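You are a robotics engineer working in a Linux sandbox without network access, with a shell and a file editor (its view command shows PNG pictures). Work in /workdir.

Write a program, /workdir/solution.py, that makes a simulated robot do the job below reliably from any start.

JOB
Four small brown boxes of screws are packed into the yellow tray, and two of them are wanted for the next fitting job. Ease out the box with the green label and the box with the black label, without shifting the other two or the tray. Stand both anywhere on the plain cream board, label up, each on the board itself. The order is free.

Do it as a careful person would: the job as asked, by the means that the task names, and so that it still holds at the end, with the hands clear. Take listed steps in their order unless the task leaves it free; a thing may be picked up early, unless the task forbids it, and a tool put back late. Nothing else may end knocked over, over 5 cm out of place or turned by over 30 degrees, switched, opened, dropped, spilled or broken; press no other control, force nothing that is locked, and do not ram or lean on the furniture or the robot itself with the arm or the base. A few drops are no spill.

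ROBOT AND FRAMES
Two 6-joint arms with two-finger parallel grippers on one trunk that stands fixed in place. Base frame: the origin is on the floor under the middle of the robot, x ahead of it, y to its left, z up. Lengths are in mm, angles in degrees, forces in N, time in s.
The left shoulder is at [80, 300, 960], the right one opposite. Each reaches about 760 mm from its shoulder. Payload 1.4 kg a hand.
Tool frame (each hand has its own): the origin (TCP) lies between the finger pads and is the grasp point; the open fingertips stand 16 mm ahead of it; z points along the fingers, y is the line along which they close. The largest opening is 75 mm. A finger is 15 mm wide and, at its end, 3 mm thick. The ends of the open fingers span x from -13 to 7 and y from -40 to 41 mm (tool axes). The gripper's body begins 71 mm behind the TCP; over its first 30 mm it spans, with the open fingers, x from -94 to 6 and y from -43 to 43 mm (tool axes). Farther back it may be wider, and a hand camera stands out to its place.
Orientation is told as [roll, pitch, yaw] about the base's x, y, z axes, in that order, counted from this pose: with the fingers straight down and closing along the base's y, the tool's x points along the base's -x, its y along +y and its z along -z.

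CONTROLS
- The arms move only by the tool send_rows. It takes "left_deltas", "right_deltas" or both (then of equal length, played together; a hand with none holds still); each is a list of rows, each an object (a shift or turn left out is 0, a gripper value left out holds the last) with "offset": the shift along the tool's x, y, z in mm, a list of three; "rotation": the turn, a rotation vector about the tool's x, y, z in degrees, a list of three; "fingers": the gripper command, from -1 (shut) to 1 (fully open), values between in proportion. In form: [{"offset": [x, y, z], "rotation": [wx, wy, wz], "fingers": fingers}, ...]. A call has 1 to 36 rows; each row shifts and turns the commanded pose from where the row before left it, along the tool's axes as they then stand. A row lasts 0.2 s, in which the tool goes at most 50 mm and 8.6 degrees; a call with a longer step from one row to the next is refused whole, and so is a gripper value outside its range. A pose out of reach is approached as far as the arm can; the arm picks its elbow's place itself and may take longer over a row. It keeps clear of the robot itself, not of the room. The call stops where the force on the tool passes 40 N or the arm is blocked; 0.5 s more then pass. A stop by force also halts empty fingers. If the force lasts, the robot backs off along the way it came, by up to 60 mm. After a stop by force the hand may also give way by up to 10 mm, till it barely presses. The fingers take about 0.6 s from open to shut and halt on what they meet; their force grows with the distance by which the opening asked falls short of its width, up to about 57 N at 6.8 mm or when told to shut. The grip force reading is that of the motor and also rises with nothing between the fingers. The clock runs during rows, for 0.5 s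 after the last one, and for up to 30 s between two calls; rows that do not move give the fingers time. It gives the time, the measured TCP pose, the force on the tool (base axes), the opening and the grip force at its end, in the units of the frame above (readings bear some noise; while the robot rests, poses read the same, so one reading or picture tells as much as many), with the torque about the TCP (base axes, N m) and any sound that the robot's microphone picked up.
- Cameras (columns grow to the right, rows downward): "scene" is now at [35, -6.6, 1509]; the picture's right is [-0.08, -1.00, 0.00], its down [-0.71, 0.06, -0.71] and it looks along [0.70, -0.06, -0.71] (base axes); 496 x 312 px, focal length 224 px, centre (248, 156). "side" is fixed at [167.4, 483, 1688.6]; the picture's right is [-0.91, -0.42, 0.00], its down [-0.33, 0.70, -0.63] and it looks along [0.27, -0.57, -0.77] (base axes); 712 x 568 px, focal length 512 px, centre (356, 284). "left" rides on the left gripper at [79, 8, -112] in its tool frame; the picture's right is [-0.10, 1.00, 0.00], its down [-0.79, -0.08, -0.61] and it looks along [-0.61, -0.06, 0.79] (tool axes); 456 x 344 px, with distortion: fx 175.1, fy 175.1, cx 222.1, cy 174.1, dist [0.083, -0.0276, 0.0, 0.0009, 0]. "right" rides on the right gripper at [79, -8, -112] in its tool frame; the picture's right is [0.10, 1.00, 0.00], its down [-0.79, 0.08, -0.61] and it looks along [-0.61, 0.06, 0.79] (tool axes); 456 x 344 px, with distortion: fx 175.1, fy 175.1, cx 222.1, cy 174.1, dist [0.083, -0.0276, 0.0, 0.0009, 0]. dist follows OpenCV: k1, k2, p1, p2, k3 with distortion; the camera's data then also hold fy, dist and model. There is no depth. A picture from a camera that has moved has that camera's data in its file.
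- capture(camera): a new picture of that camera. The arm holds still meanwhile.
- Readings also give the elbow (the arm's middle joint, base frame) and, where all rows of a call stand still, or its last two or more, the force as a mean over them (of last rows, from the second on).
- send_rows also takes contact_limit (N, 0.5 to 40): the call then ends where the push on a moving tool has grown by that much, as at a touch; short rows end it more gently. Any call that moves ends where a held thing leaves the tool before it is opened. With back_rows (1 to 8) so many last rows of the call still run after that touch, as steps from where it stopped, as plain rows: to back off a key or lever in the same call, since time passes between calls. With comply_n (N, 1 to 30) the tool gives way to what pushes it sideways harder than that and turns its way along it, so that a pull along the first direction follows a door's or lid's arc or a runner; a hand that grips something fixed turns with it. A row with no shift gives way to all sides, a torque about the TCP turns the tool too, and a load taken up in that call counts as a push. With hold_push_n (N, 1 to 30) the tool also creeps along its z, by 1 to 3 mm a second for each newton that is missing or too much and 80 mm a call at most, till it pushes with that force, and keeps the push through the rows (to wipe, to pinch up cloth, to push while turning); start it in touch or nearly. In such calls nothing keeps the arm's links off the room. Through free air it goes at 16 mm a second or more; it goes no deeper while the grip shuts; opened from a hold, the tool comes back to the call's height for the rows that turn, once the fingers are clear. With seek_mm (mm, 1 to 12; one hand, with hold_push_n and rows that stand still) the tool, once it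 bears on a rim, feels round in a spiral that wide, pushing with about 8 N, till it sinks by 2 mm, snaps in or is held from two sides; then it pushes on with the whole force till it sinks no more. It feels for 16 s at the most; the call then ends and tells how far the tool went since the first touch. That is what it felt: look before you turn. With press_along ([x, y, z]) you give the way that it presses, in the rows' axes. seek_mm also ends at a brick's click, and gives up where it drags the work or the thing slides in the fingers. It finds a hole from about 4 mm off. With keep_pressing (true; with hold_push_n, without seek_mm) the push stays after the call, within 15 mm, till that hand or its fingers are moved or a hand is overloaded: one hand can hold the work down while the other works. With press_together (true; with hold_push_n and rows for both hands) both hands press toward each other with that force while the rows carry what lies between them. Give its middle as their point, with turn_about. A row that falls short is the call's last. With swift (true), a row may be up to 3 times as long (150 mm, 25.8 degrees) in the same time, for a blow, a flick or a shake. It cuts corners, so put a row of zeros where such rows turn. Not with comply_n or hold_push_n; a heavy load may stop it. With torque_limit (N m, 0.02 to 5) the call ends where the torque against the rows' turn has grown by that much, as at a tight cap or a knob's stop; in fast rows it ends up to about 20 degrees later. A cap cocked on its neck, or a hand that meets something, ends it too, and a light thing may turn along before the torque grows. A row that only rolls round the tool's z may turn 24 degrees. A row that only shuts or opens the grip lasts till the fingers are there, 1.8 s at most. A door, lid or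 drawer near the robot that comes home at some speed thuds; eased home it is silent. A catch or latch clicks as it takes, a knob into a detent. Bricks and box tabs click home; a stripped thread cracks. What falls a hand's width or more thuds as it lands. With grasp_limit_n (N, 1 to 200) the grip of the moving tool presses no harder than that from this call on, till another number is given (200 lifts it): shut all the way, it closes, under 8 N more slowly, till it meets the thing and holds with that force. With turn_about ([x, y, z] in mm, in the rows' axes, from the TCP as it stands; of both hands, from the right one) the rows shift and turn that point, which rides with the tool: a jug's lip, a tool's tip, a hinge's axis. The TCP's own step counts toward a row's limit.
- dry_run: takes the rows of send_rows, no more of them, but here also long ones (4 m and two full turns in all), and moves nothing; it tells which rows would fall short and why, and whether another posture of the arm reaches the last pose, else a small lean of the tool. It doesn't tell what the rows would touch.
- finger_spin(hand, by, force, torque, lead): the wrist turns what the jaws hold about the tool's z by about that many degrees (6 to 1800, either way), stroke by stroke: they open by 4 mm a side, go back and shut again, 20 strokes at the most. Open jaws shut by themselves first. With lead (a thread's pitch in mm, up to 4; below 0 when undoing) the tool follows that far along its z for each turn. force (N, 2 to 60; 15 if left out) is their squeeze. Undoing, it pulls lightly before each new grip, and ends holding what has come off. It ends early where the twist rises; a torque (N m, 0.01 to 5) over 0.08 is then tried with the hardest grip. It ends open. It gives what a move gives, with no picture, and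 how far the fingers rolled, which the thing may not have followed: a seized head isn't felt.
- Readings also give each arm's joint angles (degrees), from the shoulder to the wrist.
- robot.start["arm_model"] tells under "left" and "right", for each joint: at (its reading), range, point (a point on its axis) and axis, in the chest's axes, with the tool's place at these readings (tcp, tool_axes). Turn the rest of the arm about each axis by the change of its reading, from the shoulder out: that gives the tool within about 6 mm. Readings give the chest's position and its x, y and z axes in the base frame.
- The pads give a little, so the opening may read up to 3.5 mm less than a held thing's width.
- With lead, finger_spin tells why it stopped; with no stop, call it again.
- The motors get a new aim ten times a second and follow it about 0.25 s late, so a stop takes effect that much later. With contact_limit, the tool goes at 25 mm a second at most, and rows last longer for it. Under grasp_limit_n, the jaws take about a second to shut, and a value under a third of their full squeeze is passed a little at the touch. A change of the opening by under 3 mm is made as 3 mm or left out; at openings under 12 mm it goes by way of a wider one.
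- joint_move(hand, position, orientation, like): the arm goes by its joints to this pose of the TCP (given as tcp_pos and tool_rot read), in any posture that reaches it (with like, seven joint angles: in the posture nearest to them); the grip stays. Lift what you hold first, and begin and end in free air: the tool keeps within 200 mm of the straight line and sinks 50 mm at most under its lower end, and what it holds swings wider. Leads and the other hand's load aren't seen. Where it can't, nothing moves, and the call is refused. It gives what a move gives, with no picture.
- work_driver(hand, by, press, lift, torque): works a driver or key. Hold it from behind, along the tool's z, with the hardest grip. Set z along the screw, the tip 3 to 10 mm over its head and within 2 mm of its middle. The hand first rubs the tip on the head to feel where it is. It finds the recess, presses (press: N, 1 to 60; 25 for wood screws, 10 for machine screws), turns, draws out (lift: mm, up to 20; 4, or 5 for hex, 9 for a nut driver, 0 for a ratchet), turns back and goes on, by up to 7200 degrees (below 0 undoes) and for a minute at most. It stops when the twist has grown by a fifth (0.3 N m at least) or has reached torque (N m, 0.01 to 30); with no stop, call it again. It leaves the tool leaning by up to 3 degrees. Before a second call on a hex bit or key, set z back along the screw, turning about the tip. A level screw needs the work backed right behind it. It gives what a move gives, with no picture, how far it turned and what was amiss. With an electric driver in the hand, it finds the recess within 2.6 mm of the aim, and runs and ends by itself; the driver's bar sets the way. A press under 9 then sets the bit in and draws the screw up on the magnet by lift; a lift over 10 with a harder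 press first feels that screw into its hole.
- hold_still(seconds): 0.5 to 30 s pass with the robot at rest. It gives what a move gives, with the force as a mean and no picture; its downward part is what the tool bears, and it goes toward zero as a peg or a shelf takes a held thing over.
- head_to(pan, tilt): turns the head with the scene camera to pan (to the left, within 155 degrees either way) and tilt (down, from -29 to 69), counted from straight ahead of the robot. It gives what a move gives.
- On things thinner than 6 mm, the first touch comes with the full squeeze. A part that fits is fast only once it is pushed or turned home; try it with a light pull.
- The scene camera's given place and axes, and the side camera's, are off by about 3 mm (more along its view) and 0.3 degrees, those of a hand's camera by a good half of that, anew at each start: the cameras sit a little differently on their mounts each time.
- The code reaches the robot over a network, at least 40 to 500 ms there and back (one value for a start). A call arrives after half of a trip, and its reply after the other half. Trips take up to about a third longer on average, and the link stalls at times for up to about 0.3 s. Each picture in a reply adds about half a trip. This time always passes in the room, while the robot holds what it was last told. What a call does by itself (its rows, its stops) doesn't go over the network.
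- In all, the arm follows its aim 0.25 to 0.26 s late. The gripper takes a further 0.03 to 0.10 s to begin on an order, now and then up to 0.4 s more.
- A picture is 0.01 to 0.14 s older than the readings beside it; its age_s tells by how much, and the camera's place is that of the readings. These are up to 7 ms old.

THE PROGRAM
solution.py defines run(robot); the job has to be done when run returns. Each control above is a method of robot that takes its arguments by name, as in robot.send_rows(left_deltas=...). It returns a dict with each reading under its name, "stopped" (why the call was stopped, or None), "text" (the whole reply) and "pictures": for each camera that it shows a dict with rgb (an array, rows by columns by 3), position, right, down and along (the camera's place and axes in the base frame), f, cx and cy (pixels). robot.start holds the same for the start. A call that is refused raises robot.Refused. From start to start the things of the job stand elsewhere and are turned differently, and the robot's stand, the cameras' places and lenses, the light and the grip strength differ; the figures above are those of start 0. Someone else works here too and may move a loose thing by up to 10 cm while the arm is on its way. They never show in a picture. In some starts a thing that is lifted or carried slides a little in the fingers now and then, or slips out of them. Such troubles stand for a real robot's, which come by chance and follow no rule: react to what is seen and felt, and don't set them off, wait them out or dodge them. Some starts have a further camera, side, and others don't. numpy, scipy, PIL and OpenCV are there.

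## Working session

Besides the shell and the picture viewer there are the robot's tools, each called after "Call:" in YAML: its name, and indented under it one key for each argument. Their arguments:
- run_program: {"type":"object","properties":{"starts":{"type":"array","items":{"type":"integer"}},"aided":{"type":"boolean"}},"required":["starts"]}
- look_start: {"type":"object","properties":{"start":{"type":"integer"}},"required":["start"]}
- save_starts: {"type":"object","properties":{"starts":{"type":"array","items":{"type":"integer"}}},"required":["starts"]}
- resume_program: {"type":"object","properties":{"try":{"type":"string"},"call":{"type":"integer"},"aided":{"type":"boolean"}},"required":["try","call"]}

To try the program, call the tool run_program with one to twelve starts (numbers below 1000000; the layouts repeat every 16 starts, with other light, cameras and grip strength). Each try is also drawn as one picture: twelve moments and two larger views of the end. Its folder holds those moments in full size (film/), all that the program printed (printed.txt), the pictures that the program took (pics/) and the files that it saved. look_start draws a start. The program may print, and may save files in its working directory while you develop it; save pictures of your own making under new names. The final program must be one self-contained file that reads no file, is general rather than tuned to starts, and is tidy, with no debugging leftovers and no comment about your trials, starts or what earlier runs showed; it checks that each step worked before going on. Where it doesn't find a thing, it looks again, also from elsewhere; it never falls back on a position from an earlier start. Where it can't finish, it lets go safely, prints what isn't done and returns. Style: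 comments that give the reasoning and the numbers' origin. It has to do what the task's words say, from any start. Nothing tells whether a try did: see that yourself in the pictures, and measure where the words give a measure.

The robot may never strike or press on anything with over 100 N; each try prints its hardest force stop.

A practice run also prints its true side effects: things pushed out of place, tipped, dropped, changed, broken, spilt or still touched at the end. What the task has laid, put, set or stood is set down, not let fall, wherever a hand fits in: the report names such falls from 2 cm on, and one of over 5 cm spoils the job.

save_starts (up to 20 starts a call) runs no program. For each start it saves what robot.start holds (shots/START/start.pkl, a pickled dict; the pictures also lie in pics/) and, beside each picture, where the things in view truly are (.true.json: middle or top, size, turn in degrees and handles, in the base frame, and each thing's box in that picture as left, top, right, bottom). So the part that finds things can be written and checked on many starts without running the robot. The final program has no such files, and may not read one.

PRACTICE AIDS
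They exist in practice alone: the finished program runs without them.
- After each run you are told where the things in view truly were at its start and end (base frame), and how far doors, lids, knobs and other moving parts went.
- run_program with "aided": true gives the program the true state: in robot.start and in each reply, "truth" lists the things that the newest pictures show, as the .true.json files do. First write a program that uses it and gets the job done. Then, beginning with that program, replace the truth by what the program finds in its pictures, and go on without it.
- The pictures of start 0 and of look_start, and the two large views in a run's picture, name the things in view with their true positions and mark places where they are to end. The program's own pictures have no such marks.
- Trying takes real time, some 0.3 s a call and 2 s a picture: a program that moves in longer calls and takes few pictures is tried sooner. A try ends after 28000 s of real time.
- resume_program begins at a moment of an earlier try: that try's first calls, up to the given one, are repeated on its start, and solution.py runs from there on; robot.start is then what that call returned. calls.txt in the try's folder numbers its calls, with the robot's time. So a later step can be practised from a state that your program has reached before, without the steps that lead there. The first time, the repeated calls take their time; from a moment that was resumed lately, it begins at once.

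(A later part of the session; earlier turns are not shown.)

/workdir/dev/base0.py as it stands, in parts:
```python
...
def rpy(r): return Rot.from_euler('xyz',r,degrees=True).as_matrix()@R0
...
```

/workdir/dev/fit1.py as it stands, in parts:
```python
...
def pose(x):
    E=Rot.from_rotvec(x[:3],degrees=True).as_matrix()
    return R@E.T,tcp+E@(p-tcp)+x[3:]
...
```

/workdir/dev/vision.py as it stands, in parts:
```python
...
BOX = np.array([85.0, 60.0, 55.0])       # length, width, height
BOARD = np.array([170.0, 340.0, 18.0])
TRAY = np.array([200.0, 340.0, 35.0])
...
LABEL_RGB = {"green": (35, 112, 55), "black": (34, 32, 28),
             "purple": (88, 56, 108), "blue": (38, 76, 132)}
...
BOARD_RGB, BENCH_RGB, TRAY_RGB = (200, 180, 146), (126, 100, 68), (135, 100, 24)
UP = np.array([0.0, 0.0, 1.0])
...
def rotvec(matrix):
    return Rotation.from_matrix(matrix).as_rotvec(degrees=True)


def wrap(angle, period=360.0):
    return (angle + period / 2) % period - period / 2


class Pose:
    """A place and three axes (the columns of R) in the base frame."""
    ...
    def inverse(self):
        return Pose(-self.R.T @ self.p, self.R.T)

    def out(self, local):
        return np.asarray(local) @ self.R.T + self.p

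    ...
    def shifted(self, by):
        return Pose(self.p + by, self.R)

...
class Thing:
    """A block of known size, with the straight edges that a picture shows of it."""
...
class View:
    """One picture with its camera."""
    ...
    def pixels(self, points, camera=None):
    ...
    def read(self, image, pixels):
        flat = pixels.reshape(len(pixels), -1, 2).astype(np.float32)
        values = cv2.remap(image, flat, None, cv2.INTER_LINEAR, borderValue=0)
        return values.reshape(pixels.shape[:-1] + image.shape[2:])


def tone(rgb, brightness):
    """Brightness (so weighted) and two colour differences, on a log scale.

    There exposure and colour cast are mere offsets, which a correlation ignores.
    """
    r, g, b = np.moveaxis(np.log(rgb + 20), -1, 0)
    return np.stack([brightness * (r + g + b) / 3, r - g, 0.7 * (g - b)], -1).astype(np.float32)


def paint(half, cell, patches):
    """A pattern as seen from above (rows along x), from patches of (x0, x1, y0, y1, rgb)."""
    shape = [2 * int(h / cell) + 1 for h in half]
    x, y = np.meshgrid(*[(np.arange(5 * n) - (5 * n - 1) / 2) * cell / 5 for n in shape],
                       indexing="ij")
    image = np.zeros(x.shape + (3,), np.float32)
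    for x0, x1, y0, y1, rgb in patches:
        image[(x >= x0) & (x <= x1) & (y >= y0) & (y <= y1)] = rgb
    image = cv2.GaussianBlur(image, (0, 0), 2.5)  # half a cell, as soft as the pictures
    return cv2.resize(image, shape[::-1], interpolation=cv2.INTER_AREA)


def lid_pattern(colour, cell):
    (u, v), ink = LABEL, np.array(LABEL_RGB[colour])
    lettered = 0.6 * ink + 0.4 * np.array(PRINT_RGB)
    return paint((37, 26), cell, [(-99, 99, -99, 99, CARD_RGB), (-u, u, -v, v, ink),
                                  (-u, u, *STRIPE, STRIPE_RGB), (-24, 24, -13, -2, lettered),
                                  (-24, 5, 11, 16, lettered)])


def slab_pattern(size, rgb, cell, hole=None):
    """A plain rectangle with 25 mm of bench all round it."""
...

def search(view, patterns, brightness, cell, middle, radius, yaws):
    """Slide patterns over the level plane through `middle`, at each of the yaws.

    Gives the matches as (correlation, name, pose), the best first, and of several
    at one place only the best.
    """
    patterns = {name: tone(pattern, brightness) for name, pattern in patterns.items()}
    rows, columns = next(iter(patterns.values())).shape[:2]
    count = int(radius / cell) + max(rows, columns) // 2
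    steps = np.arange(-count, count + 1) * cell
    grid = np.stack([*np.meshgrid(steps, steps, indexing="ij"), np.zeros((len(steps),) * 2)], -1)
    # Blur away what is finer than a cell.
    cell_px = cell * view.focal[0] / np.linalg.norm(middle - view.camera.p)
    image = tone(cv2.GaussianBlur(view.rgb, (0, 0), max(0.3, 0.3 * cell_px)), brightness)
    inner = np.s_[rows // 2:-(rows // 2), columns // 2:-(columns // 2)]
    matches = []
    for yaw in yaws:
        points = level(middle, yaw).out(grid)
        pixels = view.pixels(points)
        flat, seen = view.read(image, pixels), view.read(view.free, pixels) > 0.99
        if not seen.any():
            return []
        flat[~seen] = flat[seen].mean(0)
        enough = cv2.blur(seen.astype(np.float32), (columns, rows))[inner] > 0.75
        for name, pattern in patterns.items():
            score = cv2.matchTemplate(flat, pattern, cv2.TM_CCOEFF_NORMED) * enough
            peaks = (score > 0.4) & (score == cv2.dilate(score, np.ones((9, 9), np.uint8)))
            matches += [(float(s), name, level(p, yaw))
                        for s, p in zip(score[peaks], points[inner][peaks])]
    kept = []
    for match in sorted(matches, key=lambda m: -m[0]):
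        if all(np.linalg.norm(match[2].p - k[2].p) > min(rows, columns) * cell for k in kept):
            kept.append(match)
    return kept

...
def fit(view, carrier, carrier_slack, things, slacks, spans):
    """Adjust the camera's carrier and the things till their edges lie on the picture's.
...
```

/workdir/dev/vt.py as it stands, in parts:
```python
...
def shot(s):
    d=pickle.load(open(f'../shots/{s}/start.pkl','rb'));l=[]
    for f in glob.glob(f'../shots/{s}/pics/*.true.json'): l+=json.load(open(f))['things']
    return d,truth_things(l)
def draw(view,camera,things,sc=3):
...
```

View /workdir/pics/m0.png

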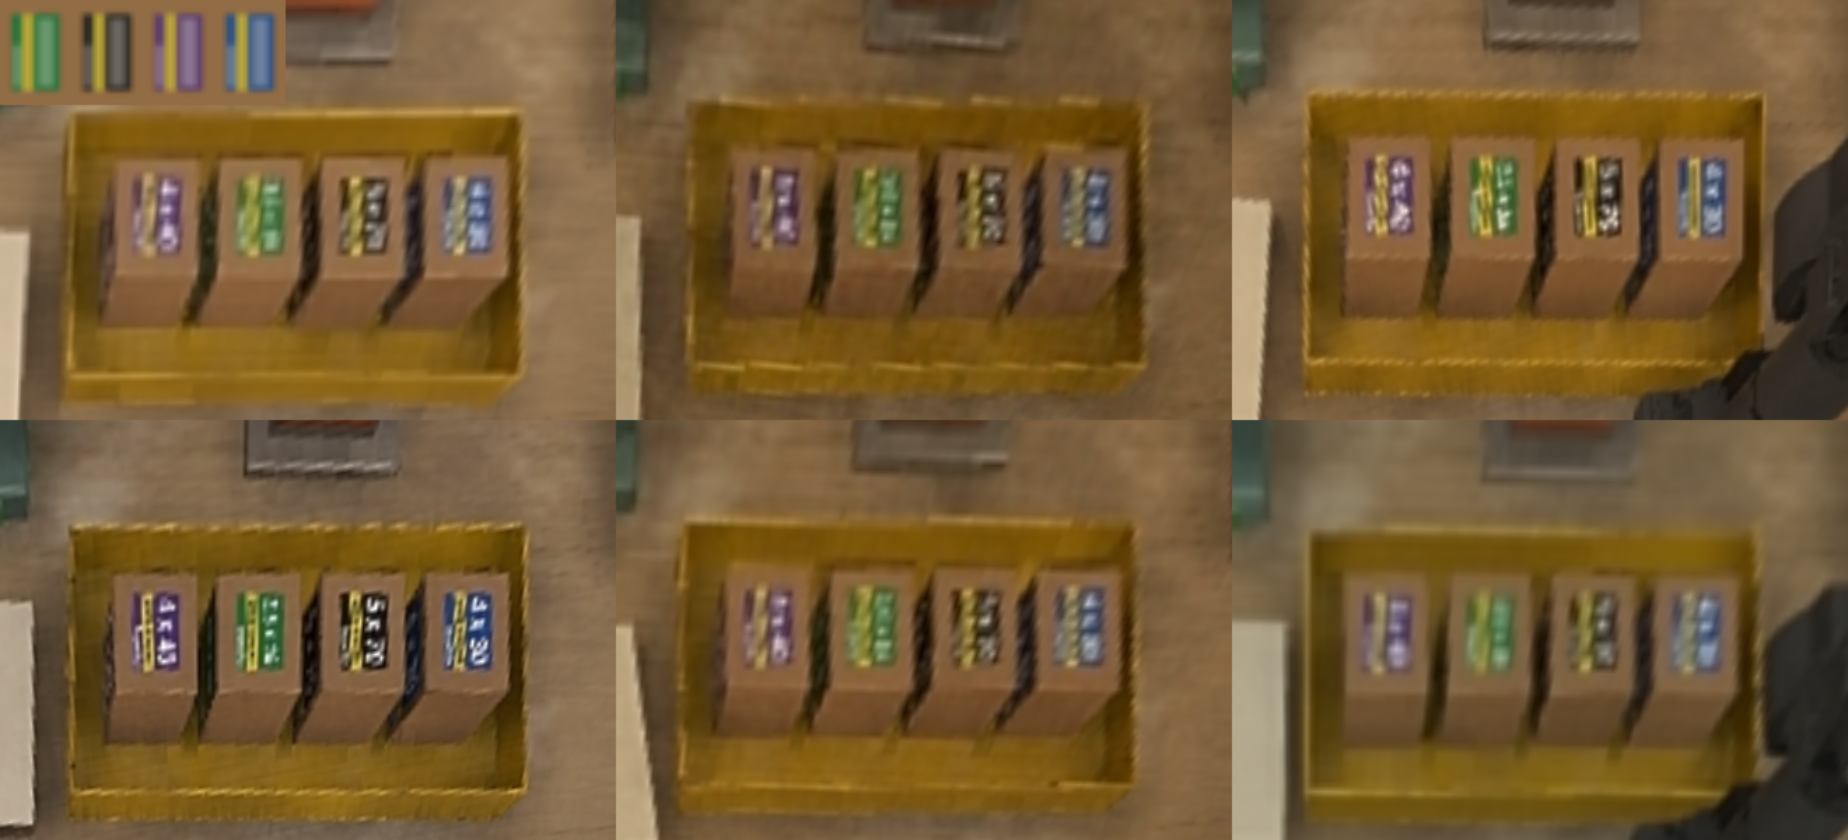

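```bash
cd /workdir/dev; python3 - <<'E'
s=open('vision.py').read()
a=s.index('def tone(rgb');b=s.index('def paint')
s=s[:a]+'''def tone(rgb):
    """Brightness and two colour differences, on a log scale.

    There exposure and colour cast are mere offsets, which a correlation ignores.
    """
    r, g, b = np.moveaxis(np.log(rgb + 20), -1, 0)
    return np.stack([(r + g + b) / 6, r - g, 0.7 * (g - b)], -1).astype(np.float32)


def yellowness(rgb):
    """1 on the tray (green over blue about 3 to 1), 0 on wood and card (1.5) and on orange."""
    r, g, b = np.moveaxis(rgb + 10, -1, 0)
    return (np.clip((g / b - 1.8) / 0.6, 0, 1) * (r < 1.8 * g))[..., None].astype(np.float32)


'''+s[b:]
s=s.replace("def search(view, patterns, brightness, cell","def search(view, patterns, feature, cell")
s=s.replace("{name: tone(pattern, brightness) for","{name: feature(pattern) for")
s=s.replace("""    # Blur away what is finer than a cell.
    cell_px = cell * view.focal[0] / np.linalg.norm(middle - view.camera.p)
    image = tone(cv2.GaussianBlur(view.rgb, (0, 0), max(0.3, 0.3 * cell_px)), brightness)
""","""    cell_px = cell * view.focal[0] / np.linalg.norm(middle - view.camera.p)
    image = cv2.GaussianBlur(view.rgb, (0, 0), max(0.3, 0.3 * cell_px))
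""")
s=s.replace("""        flat[~seen] = flat[seen].mean(0)
""","""        flat[~seen] = flat[seen].mean(0)
        flat = feature(cv2.GaussianBlur(flat, (3, 7), 0.5, sigmaY=1.1))
""")
s=s.replace("""    image = cv2.GaussianBlur(image, (0, 0), 2.5)  # half a cell, as soft as the pictures
""","""    image = cv2.GaussianBlur(image, (0, 0), 3.5, sigmaY=6)  # as soft as the pictures will be
""")
open('vision.py','w').write(s)
E
cat > t1.py <<'E'
from vt import *
for s in range(16):
    d,T=shot(s);v=View(d['pictures']['scene']);t0=time.time()
    r1=search(v,{'board':slab_pattern(BOARD,BOARD_RGB,8)},tone,8,np.array([520,0,918.]),450,range(-90,90,6))[:2]
    r2=search(v,{'tray':slab_pattern(TRAY,TRAY_RGB,8,(50,140))},yellowness,8,np.array([520,0,925.]),450,range(-90,90,6))[:2]
    f=lambda r:' | '.join(f"{n} {sc:.2f} {(p.p-T[n].pose.p)[:2].round()} {wrap(p.yaw-T[n].pose.yaw,180):.0f}" for sc,n,p in r)
    print(s,f(r1+r2),round(time.time()-t0,2))
    r3=search(v,{c:lid_pattern(c,3) for c in LABEL_RGB},tone,3,np.r_[T['tray'].pose.p[:2],958],200,range(-180,180,10))
    print('   ',f(r3[:6]),round(time.time()-t0,2))
    th=[Thing('board',BOARD,r1[0][2].shifted(-9*UP)),Thing('tray',TRAY,r2[0][2].shifted(-7.5*UP))]+[Thing(n,BOX,p.shifted(-27.5*UP)) for sc,n,p in r3 if sc>.55]
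    c,th2,q=fit(v,v.camera,[0,0,0,0,0,0],th,[[15,15,0,0,0,6]]*2+[[3,3,0,0,0,5]]*(len(th)-2),[7,5,4,3,2,2])
    print('   fit',f([(qq[0],t.name,t.pose) for t,qq in zip(th2,q)]),round(time.time()-t0,2))
    if s==5: cv2.imwrite('../pics/m0.png',draw(v,c,th2,4)[...,::-1])
E
python3 t1.py
```

```text
0 board 0.93 [ 1. -2.] -3 | board 0.48 [ -63. -623.] 69 | tray 1.00 [ 336. -131.] -60 | tray 1.00 [363. 172.] -42 0.33
    green 0.89 [-6.  5.] 0 | purple 0.87 [-6.  3.] 0 | black 0.76 [-6.  4.] 0 | green 0.43 [ 92. 193.] -60 0.9
   fit board 1.00 [-4.  3.] -1 | tray 0.52 [ 341. -134.] -59 | green 0.94 [-7.  5.] 0 | purple 0.93 [-6.  4.] 1 | black 1.00 [-7.  5.] -1 0.98
1 board 0.90 [-6. -6.] -3 | board 0.44 [ 563. -353.] 9 | tray 1.00 [ 300. -194.] -54 | tray 1.00 [277.  66.] -6 0.32
    green 0.88 [-6. -4.] 0 | blue 0.87 [-6. -3.] 0 | purple 0.84 [-6. -3.] 0 | black 0.76 [-6. -5.] 0 | green 0.44 [ 94. 184.] -60 0.88
   fit board 1.00 [-4. -4.] 0 | tray 0.35 [ 301. -183.] -57 | green 0.94 [-6. -3.] -1 | blue 1.00 [-5. -3.] -0 | purple 0.95 [-5. -4.] 0 | black 0.96 [-6. -3.] -1 0.97
2 board 0.79 [  5. -15.] 0 | board 0.42 [  -7. -635.] 78 | tray 1.00 [ 381. -103.] -66 | tray 1.00 [313. 194.] -24 0.33
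    green 0.87 [ 0. -4.] 0 | blue 0.81 [ 0. -6.] 0 | purple 0.78 [ 0. -3.] 0 | black 0.76 [ 0. -5.] 0 | green 0.45 [102. 182.] -60 | blue 0.41 [189. 150.] 0 0.88
   fit board 0.98 [ 1. -5.] 0 | tray 0.52 [ 376. -115.] -69 | green 0.91 [-0. -5.] 0 | blue 0.92 [ 1. -5.] -1 | purple 0.87 [ 0. -5.] 0 | black 0.98 [-1. -4.] -0 0.98
3 board 0.92 [-9.  2.] 0 | board 0.49 [-106.  458.] -36 | tray 1.00 [340.  48.] -36 | tray 1.00 [  8. 380.] 6 0.3
    green 0.88 [-9.  2.] 0 | purple 0.82 [-9.  0.] 0 | black 0.70 [-12.   4.] 0 | blue 0.56 [-6.  3.] 0 | black 0.40 [-48. 196.] 0 | green 0.40 [ 84. 190.] -50 0.83
   fit board 1.00 [-6. -1.] 0 | tray 0.58 [362.  43.] -27 | green 0.92 [-10.   1.] 0 | purple 0.89 [-9. -0.] 0 | black 1.00 [-11.   3.] -1 | blue 0.75 [-10.   4.] -0 0.93
4 board 0.93 [13.  5.] -1 | board 0.51 [-72. 471.] -49 | tray 1.00 [334. 200.] -30 | tray 1.00 [ 39. 405.] 24 0.3
    green 0.90 [6. 2.] 0 | purple 0.85 [9. 0.] 0 | black 0.77 [6. 1.] 0 | green 0.42 [107. 191.] -60 0.86
   fit board 0.98 [9. 3.] -1 | tray 0.44 [338. 192.] -33 | green 1.00 [7. 1.] -0 | purple 0.96 [8. 1.] -1 | black 0.92 [6. 1.] -1 0.93
5 board 0.69 [ 23. -20.] -9 | board 0.60 [ 590. -348.] 21 | tray 1.00 [334. 100.] -30 | tray 1.00 [217. 323.] 12 0.28
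    blue 0.94 [ 9. -6.] 0 | green 0.92 [ 9. -4.] 0 | purple 0.90 [ 9. -3.] 0 | black 0.85 [ 9. -5.] 0 | green 0.42 [107. 180.] -60 | blue 0.42 [198. 147.] 0 0.79
   fit board 0.37 [ 23. -20.] -12 | tray 0.36 [329. 101.] -24 | blue 1.00 [ 8. -5.] -1 | green 0.95 [ 9. -5.] -1 | purple 0.96 [ 9. -4.] -1 | black 0.98 [ 8. -5.] -1 0.89
6 board 0.87 [-3. -5.] 0 | board 0.50 [ 608. -267.] -66 | tray 1.00 [264. 170.] 0 | tray 1.00 [ 82. 430.] 24 0.34
    blue 0.92 [-3. -3.] 0 | green 0.92 [-3. -4.] 0 | purple 0.91 [-3. -3.] 0 | black 0.80 [-3. -2.] 0 | green 0.43 [ 98. 183.] -60 | purple 0.42 [-84.   6.] -90 0.96
   fit board 0.98 [-2. -3.] 0 | tray 0.61 [255. 172.] -4 | blue 1.00 [-2. -4.] -0 | green 0.95 [-2. -3.] 0 | purple 0.98 [-3. -3.] 0 | black 0.98 [-2. -3.] -0 1.05
7 board 0.90 [ 6. -6.] -5 | board 0.49 [ -69. -677.] 67 | tray 1.00 [250. 239.] -6 | tray 1.00 [-29. 414.] 36 0.33
    green 0.89 [-3. -4.] 0 | purple 0.83 [-3. -3.] 0 | black 0.80 [-3. -5.] 0 | blue 0.56 [ 0. -3.] 0 | green 0.41 [ 96. 181.] -60 0.92
   fit board 0.94 [-1. -3.] 0 | tray 0.63 [231. 241.] -0 | green 0.87 [-3. -4.] 1 | purple 0.87 [-3. -4.] -1 | black 1.00 [-3. -4.] -0 | blue 0.81 [-2. -4.] -1 1.02
8 board 0.88 [8. 6.] -6 | board 0.53 [-455.  385.] -12 | tray 1.00 [ 343. -127.] -60 | tray 1.00 [321. 161.] -30 0.33
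    green 0.87 [0. 2.] 0 | purple 0.83 [0. 0.] 0 | black 0.65 [0. 1.] 0 | green 0.44 [101. 191.] -60 | black 0.42 [-42. 196.] 0 0.88
   fit board 0.96 [2. 3.] -0 | tray 0.44 [ 349. -127.] -58 | green 0.94 [-0.  1.] -0 | purple 0.93 [0. 1.] 1 | black 0.94 [-1.  1.] -1 0.96
9 board 0.92 [ 3. -3.] -1 | board 0.46 [ 585. -336.] -1 | tray 1.00 [367.  13.] -54 | tray 1.00 [273. 260.] -6 0.34
    green 0.88 [ 0. -1.] 0 | blue 0.84 [0. 0.] 0 | purple 0.83 [0. 0.] 0 | black 0.73 [ 0. -2.] 0 | green 0.41 [102. 188.] -60 0.94
   fit board 1.00 [ 1. -0.] -0 | tray 0.41 [368.   9.] -52 | green 0.96 [-0. -0.] -0 | blue 1.00 [-0. -0.] -1 | purple 0.82 [ 1. -0.] 1 | black 0.98 [ 0. -0.] -1 1.03
10 board 0.70 [ 10. -10.] -6 | board 0.49 [ -42. -697.] 78 | tray 1.00 [330.  46.] -48 | tray 1.00 [135. 334.] 42 0.31
    green 0.86 [-3. -1.] 0 | blue 0.82 [-3.  0.] 0 | purple 0.81 [-3. -3.] 0 | black 0.79 [-3. -2.] 0 | green 0.42 [ 95. 177.] -60 0.89
   fit board 0.54 [  7. -10.] -6 | tray 0.39 [326.  42.] -49 | green 0.84 [-3. -2.] -1 | blue 0.92 [-4. -1.] -1 | purple 0.93 [-3. -2.] 0 | black 0.96 [-3. -2.] -1 1.0
11 board 0.91 [3. 4.] -1 | board 0.48 [-88. 453.] -49 | tray 1.00 [324.  37.] -78 | tray 1.00 [228. 296.] 24 0.32
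    green 0.89 [-3. -1.] 0 | purple 0.85 [ 0. -3.] 0 | black 0.81 [-3. -2.] 0 | green 0.41 [ 97. 185.] -60 0.89
   fit board 1.00 [ 0. -1.] -0 | tray 0.47 [320.  40.] -80 | green 1.00 [-3. -2.] -0 | purple 0.93 [-1. -2.] -0 | black 0.96 [-2. -2.] -1 0.96
12 board 0.77 [ 6. -3.] -2 | board 0.50 [ 28. 414.] -62 | tray 1.00 [340. -42.] -78 | tray 1.00 [189. 305.] 24 0.27
    green 0.89 [6. 2.] 0 | purple 0.82 [6. 3.] 0 | black 0.76 [6. 1.] 0 | green 0.46 [101. 191.] -60 0.75
   fit board 0.98 [3. 2.] 0 | tray 0.52 [353. -38.] -80 | green 0.96 [5. 1.] 0 | purple 0.93 [4. 2.] 0 | black 0.96 [5. 1.] 0 0.82
13 board 0.89 [ 1. -3.] -5 | board 0.49 [-32. 397.] -65 | tray 1.00 [343. -63.] -60 | tray 1.00 [319. 209.] -36 0.26
    green 0.91 [-6.  2.] 0 | purple 0.85 [-6.  0.] 0 | black 0.81 [-6.  1.] 0 | green 0.43 [ 91. 189.] -60 | black 0.41 [-36. 196.] 0 0.78
   fit board 1.00 [-3.  1.] 0 | tray 0.48 [348. -54.] -60 | green 0.96 [-5.  1.] -0 | purple 0.96 [-5.  1.] -0 | black 0.96 [-5.  2.] -1 0.85
14 board 0.70 [  9. -16.] -10 | board 0.51 [ -1. 310.] -70 | tray 1.00 [ 157. -320.] -78 | tray 1.00 [231. 179.] 12 0.3
    blue 0.89 [-3.  0.] 0 | green 0.88 [-3.  2.] 0 | purple 0.87 [-3.  0.] 0 | black 0.78 [-3.  1.] 0 | green 0.43 [ 94. 184.] -60 | blue 0.41 [192. 153.] 0 0.86
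   fit board 0.54 [ 11. -10.] -10 | tray 0.48 [ 163. -328.] -80 | blue 1.00 [-2.  1.] -1 | green 0.91 [-2.  1.] -0 | purple 0.95 [-2.  0.] -0 | black 0.96 [-2.  1.] -0 0.95
15 board 0.89 [ 9. -3.] 0 | board 0.49 [-28. 415.] -66 | tray 1.00 [342. -48.] -54 | tray 1.00 [114. 409.] 12 0.31
    green 0.89 [ 3. -4.] 0 | purple 0.84 [ 3. -6.] 0 | black 0.69 [ 3. -5.] 0 | green 0.45 [101. 184.] -60 0.88
   fit board 1.00 [ 3. -5.] 0 | tray 0.45 [347. -36.] -55 | green 1.00 [ 2. -5.] -0 | purple 1.00 [ 2. -5.] 0 | black 0.90 [ 1. -5.] -1 0.95
```

```bash
cd /workdir/dev; python3 - <<'E'
s=open('vision.py').read()
s=s.replace("""            score = cv2.matchTemplate(flat, pattern, cv2.TM_CCOEFF_NORMED) * enough
""","""            # A correlation counts only where the contrast is a third of the pattern's or more.
            contrast = cv2.matchTemplate(flat, pattern, cv2.TM_CCOEFF) / (
                pattern.var((0, 1)).sum() * rows * columns)
            score = cv2.matchTemplate(flat, pattern, cv2.TM_CCOEFF_NORMED)
            score *= enough & (contrast > 0.33)
""")
s=s.replace("""def tone(rgb):""","""def mask_hand(view, tool, gap):
    \"\"\"Blank out the fingers and the gripper's body in a hand camera's picture.\"\"\"
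    h, rows, columns = gap / 2, *view.free.shape
    finger = np.array([(9, h - 1, 20), (9, h + 4, 20), (-13, h - 1, 16), (9, h + 27, -45),
                       (9, h + 27, -72), (9, h - 1, -72), (-62, h - 1, -60)])
    body = np.array([(9, -70, -58), (9, 70, -58), (-94, -70, -58), (-94, 70, -58)])
    shapes = [view.pixels(tool.out(part)) for part in (finger, finger * (1, -1, 1), body)]
    shapes[2] = np.vstack([shapes[2], (0, rows), (columns, rows)])
    for shape in shapes:
        cv2.fillConvexPoly(view.free, cv2.convexHull(shape.round().astype(np.int32)), 0)


def tone(rgb):""")
open('vision.py','w').write(s)
E
python3 t1.py | grep -v '^    ' | cut -c1-150
cat > t3.py <<'E'
from vt import *
from base0 import rpy
ims=[]
for s in (0,1):
  log=pickle.load(open(f'../runs/002_start{s}/log.pkl','rb'))
  d,T=shot(s)
  st=log[0][1];mount=Pose(st['right_tcp_pos'],rpy(st['right_tool_rot'])).inverse()@View(st['pictures']['right']).camera
  err=Pose([0,0,0],np.eye(3));last=None;k=0
  things=list(T.values())
  for tag,r in log:
    if 'right_tcp_pos' in r: last=r
    if tag=='cap right':
        v=View(r['pictures']['right']);read=v.camera@mount.inverse();tool=read@err;v.camera=tool@mount
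        mask_hand(v,tool,last['right_finger_gap']);t0=time.time()
        if k<3:
            r3=search(v,{c:lid_pattern(c,3) for c in LABEL_RGB},tone,3,np.r_[T['tray'].pose.p[:2],958],200,range(-180,180,10))
            print(' | '.join(f"{n} {sc:.2f} {(p.p-T[n].pose.p)[:2].round()} {wrap(p.yaw-T[n].pose.yaw,180):.0f}" for sc,n,p in r3[:6]))
        tool,th,q=fit(v,tool,[6,6,6,3,3,3],things,[[1,1,0,0,0,1]]*len(things),[10,8,6,4,3,2,2])
        err=read.inverse()@tool
        g=[t for t in th if t.name=='green'][0]
        print(k,read.p,'err',tool.p-read.p,rotvec(tool.R@read.R.T),'green',g.pose.p-T['green'].pose.p,round(g.pose.yaw,1),[(t.name[:2],round(float(a),2),b) for t,(a,b) in zip(th,q)],round(time.time()-t0,2))
        if k in (1,3,15): ims.append(draw(v,tool@mount,th,1.5))
        k+=1
cv2.imwrite('../pics/m0.png',np.vstack([np.hstack(ims[:3]),np.hstack(ims[3:])])[...,::-1])
E
python3 t3.py
```

```text
0 board 0.93 [ 1. -2.] -3 | board 0.48 [ -63. -623.] 69 | tray 0.61 [-2.  4.] 0 0.46
   fit board 1.00 [-4.  3.] -1 | tray 0.64 [-6.  0.] -1 | green 0.94 [-7.  5.] 0 | purple 0.93 [-6.  4.] 1 | black 1.00 [-7.  5.] -1 1.47
1 board 0.90 [-6. -6.] -3 | board 0.44 [ 563. -353.] 9 | tray 0.65 [ 0. -4.] 0 0.4
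   fit board 1.00 [-4. -4.] 0 | tray 0.76 [-1. -1.] -0 | green 0.94 [-6. -3.] -1 | blue 1.00 [-5. -3.] -0 | purple 0.95 [-5. -4.] 0 | black 0.96 [-6. 
2 board 0.79 [  5. -15.] 0 | board 0.42 [  -7. -635.] 78 | tray 0.68 [ 8. -6.] 0 0.42
   fit board 0.98 [ 1. -5.] 0 | tray 0.73 [ 4. -8.] -0 | green 0.91 [-0. -5.] 0 | blue 0.92 [ 1. -5.] -1 | purple 0.87 [ 0. -5.] 0 | black 0.98 [-1. -
3 board 0.92 [-9.  2.] 0 | board 0.49 [-106.  458.] -36 | tray 0.55 [-4.  4.] 0 0.41
   fit board 1.00 [-6. -1.] 0 | tray 0.67 [-10.  -2.] -1 | green 0.92 [-10.   1.] 0 | purple 0.89 [-9. -0.] 0 | black 1.00 [-11.   3.] -1 | blue 0.75 
4 board 0.93 [13.  5.] -1 | board 0.51 [-72. 471.] -49 | tray 0.55 [14.  4.] 0 0.42
   fit board 0.98 [9. 3.] -1 | tray 0.73 [5. 2.] -0 | green 1.00 [7. 1.] -0 | purple 0.96 [8. 1.] -1 | black 0.92 [6. 1.] -1 1.5
5 board 0.69 [ 23. -20.] -9 | board 0.57 [ 591. -337.] 15 | tray 0.59 [22. -8.] 0 0.43
   fit board 0.37 [ 23. -20.] -12 | tray 0.64 [11. -7.] -0 | blue 1.00 [ 8. -5.] -1 | green 0.95 [ 9. -5.] -1 | purple 0.96 [ 9. -4.] -1 | black 0.98 
6 board 0.87 [-3. -5.] 0 | board 0.42 [ 546. -332.] 6 | tray 0.65 [ 0. -6.] 0 0.41
   fit board 0.98 [-2. -3.] 0 | tray 0.74 [ 0. -5.] -0 | blue 1.00 [-2. -4.] -0 | green 0.95 [-2. -3.] 0 | purple 0.98 [-3. -3.] 0 | black 0.98 [-2. -
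7 board 0.90 [ 6. -6.] -5 | board 0.49 [ -69. -677.] 67 | tray 0.59 [6. 2.] 0 0.41
   fit board 0.94 [-1. -3.] 0 | tray 0.67 [-5. -2.] -0 | green 0.87 [-3. -4.] 1 | purple 0.87 [-3. -4.] -1 | black 1.00 [-3. -4.] -0 | blue 0.81 [-2. 
8 board 0.88 [8. 6.] -6 | board 0.53 [-455.  385.] -12 | tray 0.57 [6. 4.] 0 0.42
   fit board 0.96 [2. 3.] -0 | tray 0.67 [-3. -1.] -1 | green 0.94 [-0.  1.] -0 | purple 0.93 [0. 1.] 1 | black 0.94 [-1.  1.] -1 1.5
9 board 0.92 [ 3. -3.] -1 | board 0.46 [ 585. -336.] -1 | tray 0.69 [ 8. -4.] 0 0.39
   fit board 1.00 [ 1. -0.] -0 | tray 0.68 [ 1. -2.] 1 | green 0.96 [-0. -0.] -0 | blue 1.00 [-0. -0.] -1 | purple 0.82 [ 1. -0.] 1 | black 0.98 [ 0. 
10 board 0.70 [ 10. -10.] -6 | board 0.49 [ -42. -697.] 78 | tray 0.68 [-2.  0.] 0 0.39
   fit board 0.50 [  7. -10.] -7 | tray 0.67 [-4.  0.] 0 | green 0.84 [-3. -2.] -1 | blue 0.92 [-4. -1.] -1 | purple 0.93 [-3. -2.] 0 | black 0.96 [-3
11 board 0.91 [3. 4.] -1 | board 0.48 [-88. 453.] -49 | tray 0.59 [6. 4.] 0 0.41
   fit board 1.00 [ 0. -1.] -0 | tray 0.64 [-3. -4.] 0 | green 1.00 [-3. -2.] -0 | purple 0.93 [-1. -2.] -0 | black 0.96 [-2. -2.] -1 1.49
12 board 0.77 [ 6. -3.] -2 | board 0.50 [ 28. 414.] -62 | tray 0.56 [14.  4.] 0 0.39
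   fit board 0.98 [3. 2.] 0 | tray 0.74 [ 4. -2.] -2 | green 0.96 [5. 1.] 0 | purple 0.93 [4. 2.] 0 | black 0.96 [5. 1.] 0 1.46
13 board 0.89 [ 1. -3.] -5 | board 0.49 [-32. 397.] -65 | tray 0.58 [1. 4.] 6 0.41
   fit board 1.00 [-3.  1.] 0 | tray 0.65 [-5. -1.] -1 | green 0.96 [-5.  1.] -0 | purple 0.96 [-5.  1.] -0 | black 0.96 [-5.  2.] -1 1.43
14 board 0.70 [  9. -16.] -10 | board 0.51 [ -1. 310.] -70 | tray 0.65 [6. 0.] 0 0.42
   fit board 0.52 [ 11. -10.] -10 | tray 0.71 [-3.  1.] 0 | blue 1.00 [-2.  1.] -1 | green 0.91 [-2.  1.] -0 | purple 0.95 [-2.  0.] -0 | black 0.96 [
15 board 0.89 [ 9. -3.] 0 | board 0.49 [-28. 415.] -66 | tray 0.58 [14. -4.] 0 0.46
   fit board 1.00 [ 3. -5.] 0 | tray 0.68 [ 4. -8.] -0 | green 1.00 [ 2. -5.] -0 | purple 1.00 [ 2. -5.] 0 | black 0.90 [ 1. -5.] -1 1.62
green 0.96 [6. 2.] 0 | black 0.91 [6. 1.] 0 | blue 0.52 [-15.  -3.] 0
0 [ 406.5 -261.5 1060.4] err [ 3.1 -3.8  2.1] [0.9 2.4 0. ] green [-0.2 -0.6  0. ] 0.2 [('gr', 0.86, 51), ('bo', 0.97, 38), ('bl', 1.0, 41), ('tr', 0.68, 44), ('bl', 1.0, 27), ('pu', 0.87, 23)] 1.19
purple 0.95 [3. 0.] 0 | green 0.94 [ 3. -1.] 0 | blue 0.93 [ 3. -3.] 0 | black 0.89 [ 3. -2.] 0 | purple 0.44 [-120.  -78.] -90
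1 [ 465.6 -259.4 1040.7] err [ 2.6 -1.3  0.7] [0.9 2.5 0.3] green [-0.1 -0.4  0. ] -0.4 [('gr', 0.79, 52), ('bo', 1.0, 23), ('bl', 0.78, 49), ('tr', 0.8, 44), ('bl', 0.93, 45), ('pu', 0.98, 41)] 1.18
blue 0.94 [3. 0.] 0 | purple 0.93 [6. 6.] 0 | green 0.91 [6. 5.] 0 | black 0.90 [3. 1.] 0
2 [ 489.5 -224.8 1015. ] err [ 2.  -3.8 -1.8] [0.5 2.4 0.3] green [-0.3  0.1  0. ] -0.1 [('gr', 0.89, 46), ('bo', 1.0, 22), ('bl', 0.86, 49), ('tr', 0.68, 25), ('bl', 0.9, 48), ('pu', 0.91, 45)] 1.11
3 [ 526.2 -220.4  990.1] err [ 1.6 -1.8 -1.7] [0.4 2.3 0.6] green [ 0.  -0.6  0. ] 0.1 [('gr', 0.89, 46), ('bo', 1.0, 11), ('bl', 0.84, 50), ('tr', 0.71, 14), ('bl', 0.96, 27), ('pu', 0.86, 43)] 0.12
4 [ 526.6 -220.5  989.5] err [ 1.4 -0.9 -1.5] [0.2 2.3 0.2] green [0.  0.2 0. ] 0.2 [('gr', 0.85, 39), ('bo', 1.0, 11), ('bl', 0.82, 55), ('tr', 0.71, 14), ('bl', 0.93, 27), ('pu', 0.89, 47)] 0.13
5 [ 527.1 -220.7  989.7] err [ 0.9 -1.1 -1.4] [0.2 2.3 0.3] green [ 0.  -0.1  0. ] -0.2 [('gr', 0.87, 38), ('bo', 1.0, 11), ('bl', 0.78, 55), ('tr', 0.73, 15), ('bl', 0.96, 26), ('pu', 0.9, 50)] 0.13
6 [ 527.  -220.2  989.9] err [ 0.9 -1.5 -1.6] [0.2 2.3 0.2] green [0.1 0.  0. ] 0.1 [('gr', 0.85, 46), ('bo', 1.0, 11), ('bl', 0.8, 50), ('tr', 0.64, 14), ('bl', 0.96, 26), ('pu', 0.88, 43)] 0.11
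7 [ 529.1 -220.2  992.3] err [ 0.8 -1.1 -1.3] [0.2 2.1 0.3] green [-0.2  0.1  0. ] -0.0 [('gr', 0.85, 46), ('bo', 1.0, 11), ('bl', 0.86, 51), ('tr', 0.79, 14), ('bl', 0.96, 25), ('pu', 0.91, 45)] 0.12
8 [ 529.4 -219.3  992.6] err [ 0.7 -1.9 -1.3] [0.2 2.2 0.2] green [-0.2  0.2  0. ] -0.0 [('gr', 0.91, 46), ('bo', 1.0, 11), ('bl', 0.88, 51), ('tr', 0.71, 14), ('bl', 0.96, 25), ('pu', 0.91, 45)] 0.12
9 [ 529.  -217.9  992.2] err [ 1.  -2.9 -1. ] [ 0.1  2.3 -0.1] green [-0.1  0.4  0. ] -0.3 [('gr', 0.85, 46), ('bo', 1.0, 11), ('bl', 0.92, 51), ('tr', 0.71, 14), ('bl', 0.96, 25), ('pu', 0.89, 45)] 0.12
10 [ 529.2 -218.9  992.3] err [ 0.7 -1.9 -1. ] [ 0.1  2.4 -0. ] green [-0.1  0.4  0. ] -0.1 [('gr', 0.91, 46), ('bo', 1.0, 11), ('bl', 0.94, 51), ('tr', 0.64, 14), ('bl', 0.96, 25), ('pu', 0.91, 45)] 0.12
11 [ 529.4 -220.   992.5] err [ 0.5 -1.5 -1.3] [0.3 2.2 0.5] green [-0.1 -0.2  0. ] 0.1 [('gr', 0.83, 46), ('bo', 1.0, 11), ('bl', 0.9, 51), ('tr', 0.64, 14), ('bl', 0.96, 25), ('pu', 0.91, 45)] 0.13
12 [ 529.6 -221.5  992.5] err [ 0.5 -0.4 -1.3] [0.  2.3 0. ] green [-0.1  0.3  0. ] -0.1 [('gr', 0.91, 46), ('bo', 1.0, 11), ('bl', 0.9, 51), ('tr', 0.71, 14), ('bl', 0.96, 25), ('pu', 0.91, 45)] 0.12
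13 [ 529.8 -223.9  991.6] err [ 0.1 -1.4 -1.4] [0.1 2.1 0.2] green [-0.   0.1  0. ] 0.1 [('gr', 0.91, 46), ('bo', 1.0, 10), ('bl', 0.74, 50), ('tr', 0.54, 13), ('bl', 1.0, 26), ('pu', 0.87, 45)] 0.12
14 [ 530.5 -222.4  992.5] err [ 1.8 -0.5  0.4] [ 0.2  2.3 -0. ] green [0.1 0.3 0. ] -0.0 [('gr', 0.91, 46), ('bo', 1.0, 17), ('bl', 0.87, 47), ('tr', 0.76, 17), ('bl', 0.82, 34), ('pu', 0.9, 40)] 0.13
15 [ 531.2 -224.   986.3] err [ 0.4 -3.4 -3.1] [ 0.2  2.6 -0.3] green [0.1 0.2 0. ] -0.1 [('gr', 0.93, 44), ('bo', 1.0, 3), ('bl', 0.83, 46), ('tr', 1.0, 1), ('bl', 0.87, 23), ('pu', 0.85, 46)] 0.12
green 0.90 [6. 5.] 0 | black 0.89 [12.  4.] 0 | purple 0.40 [ -75. -206.] -80
0 [ 357.7 -260.1 1058.9] err [ 0.4 -1.1 -2.6] [ 1.3  1.  -2.9] green [-0.3  0.   0. ] 0.1 [('gr', 0.94, 49), ('bo', 0.97, 31), ('bl', 1.0, 47), ('bl', 0.95, 21), ('tr', 0.74, 46), ('pu', 1.0, 25)] 1.07
green 0.96 [ 3. -1.] 0 | purple 0.95 [3. 0.] 0 | blue 0.95 [ 3. -3.] 0 | black 0.91 [ 3. -2.] 0 | black 0.47 [-120.   88.] -90
1 [ 416.6 -259.  1039.6] err [ 1.2  0.6 -3.1] [ 1.5  1.4 -2.5] green [-0.2  0.2  0. ] 0.5 [('gr', 0.9, 52), ('bo', 1.0, 14), ('bl', 0.9, 49), ('bl', 0.91, 44), ('tr', 0.83, 48), ('pu', 0.93, 44)] 1.15
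green 0.97 [3. 2.] 0 | blue 0.97 [3. 0.] 0 | purple 0.93 [3. 3.] 0 | black 0.91 [3. 1.] 0
2 [ 440.3 -224.4 1017.6] err [ 2.4 -1.6 -4.4] [ 2.1  1.3 -2.2] green [-0.1  0.2  0. ] 0.3 [('gr', 0.89, 46), ('bo', 1.0, 11), ('bl', 0.86, 49), ('bl', 0.89, 47), ('tr', 0.81, 16), ('pu', 0.94, 48)] 1.13
3 [ 474.  -222.2  988.6] err [ 2.   0.3 -4.8] [ 1.9  1.5 -2.2] green [ 0.  -0.2  0. ] 0.0 [('gr', 0.93, 46), ('bo', 1.0, 5), ('bl', 0.85, 41), ('bl', 0.9, 29), ('tr', 0.77, 13), ('pu', 0.93, 42)] 0.13
4 [ 475.1 -222.3  990.1] err [ 2.1  0.3 -4.9] [ 2.   1.4 -2.2] green [ 0.  -0.1  0. ] 0.2 [('gr', 0.92, 37), ('bo', 1.0, 5), ('bl', 0.9, 49), ('bl', 0.96, 28), ('tr', 0.86, 14), ('pu', 0.94, 48)] 0.12
5 [ 476.2 -222.   990.1] err [ 2.3  0.4 -4.5] [ 2.   1.5 -2.3] green [0.2 0.  0. ] -0.2 [('gr', 0.95, 38), ('bo', 1.0, 5), ('bl', 0.82, 51), ('bl', 0.93, 28), ('tr', 0.87, 15), ('pu', 0.9, 51)] 0.12
6 [ 476.7 -222.7  990.5] err [ 2.3 -0.1 -4.6] [ 2.1  1.6 -2.2] green [-0.1 -0.4  0. ] -0.1 [('gr', 0.96, 45), ('bo', 1.0, 5), ('bl', 0.89, 45), ('bl', 0.96, 28), ('tr', 0.77, 13), ('pu', 0.91, 46)] 0.12
7 [ 476.6 -221.6  990.7] err [ 2.7 -1.2 -4.8] [ 2.2  1.6 -2.4] green [ 0.1 -0.3  0. ] -0.1 [('gr', 0.93, 45), ('bo', 1.0, 5), ('bl', 0.89, 45), ('bl', 0.96, 28), ('tr', 0.77, 13), ('pu', 0.93, 46)] 0.12
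8 [ 476.9 -220.5  990.5] err [ 2.4 -2.2 -4.8] [ 2.1  1.6 -2.5] green [-0.1 -0.2  0. ] -0.2 [('gr', 0.96, 45), ('bo', 1.0, 5), ('bl', 0.87, 45), ('bl', 0.93, 27), ('tr', 0.85, 13), ('pu', 0.91, 46)] 0.11
9 [ 477.3 -218.8  989.5] err [ 2.4 -2.2 -4.6] [ 2.1  1.5 -2.5] green [-0.2 -0.2  0. ] 0.0 [('gr', 0.93, 44), ('bo', 1.0, 5), ('bl', 0.91, 45), ('bl', 0.93, 27), ('tr', 0.79, 14), ('pu', 0.91, 45)] 0.12
10 [ 477.8 -219.4  989.5] err [ 2.4 -2.  -4.5] [ 2.3  1.5 -2.2] green [-0.  -0.7  0. ] 0.0 [('gr', 0.93, 44), ('bo', 1.0, 5), ('bl', 0.87, 46), ('bl', 0.93, 27), ('tr', 0.86, 14), ('pu', 0.87, 45)] 0.12
11 [ 478.  -220.5  989.5] err [ 2.2 -1.  -4.4] [ 2.3  1.5 -2.1] green [-0.  -0.7  0. ] 0.0 [('gr', 0.95, 44), ('bo', 1.0, 5), ('bl', 0.87, 46), ('bl', 0.93, 27), ('tr', 0.86, 14), ('pu', 0.87, 46)] 0.12
12 [ 478.7 -223.4  989.9] err [ 2.3 -0.5 -4.9] [ 2.2  1.6 -2.2] green [-0.1 -0.5  0. ] -0.0 [('gr', 0.96, 46), ('bo', 1.0, 3), ('bl', 0.86, 44), ('bl', 0.93, 28), ('tr', 0.75, 12), ('pu', 0.91, 46)] 0.13
13 [ 478.8 -223.9  989.8] err [ 2.3 -0.4 -4.6] [ 2.1  1.5 -2.2] green [-0.1 -0.4  0. ] -0.1 [('gr', 0.96, 46), ('bo', 1.0, 3), ('bl', 0.83, 46), ('bl', 0.96, 28), ('tr', 0.67, 12), ('pu', 0.89, 45)] 0.13
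14 [ 478.3 -222.2  991.1] err [ 1.8 -0.  -4.3] [ 1.3  1.2 -2.8] green [-0.   0.1  0. ] -0.3 [('gr', 0.93, 45), ('bo', 1.0, 6), ('bl', 0.93, 44), ('bl', 0.89, 35), ('tr', 0.77, 13), ('pu', 0.91, 43)] 0.13
15 [ 480.  -223.6  986.5] err [ 3.1 -2.  -4.7] [ 2.5  1.6 -2.4] green [-0.   0.4  0. ] -0.1 [('gr', 0.87, 46), ('bo', 1.0, 1), ('bl', 0.83, 47), ('bl', 0.86, 22), ('tr', 1.0, 1), ('pu', 0.83, 46)] 0.13
```

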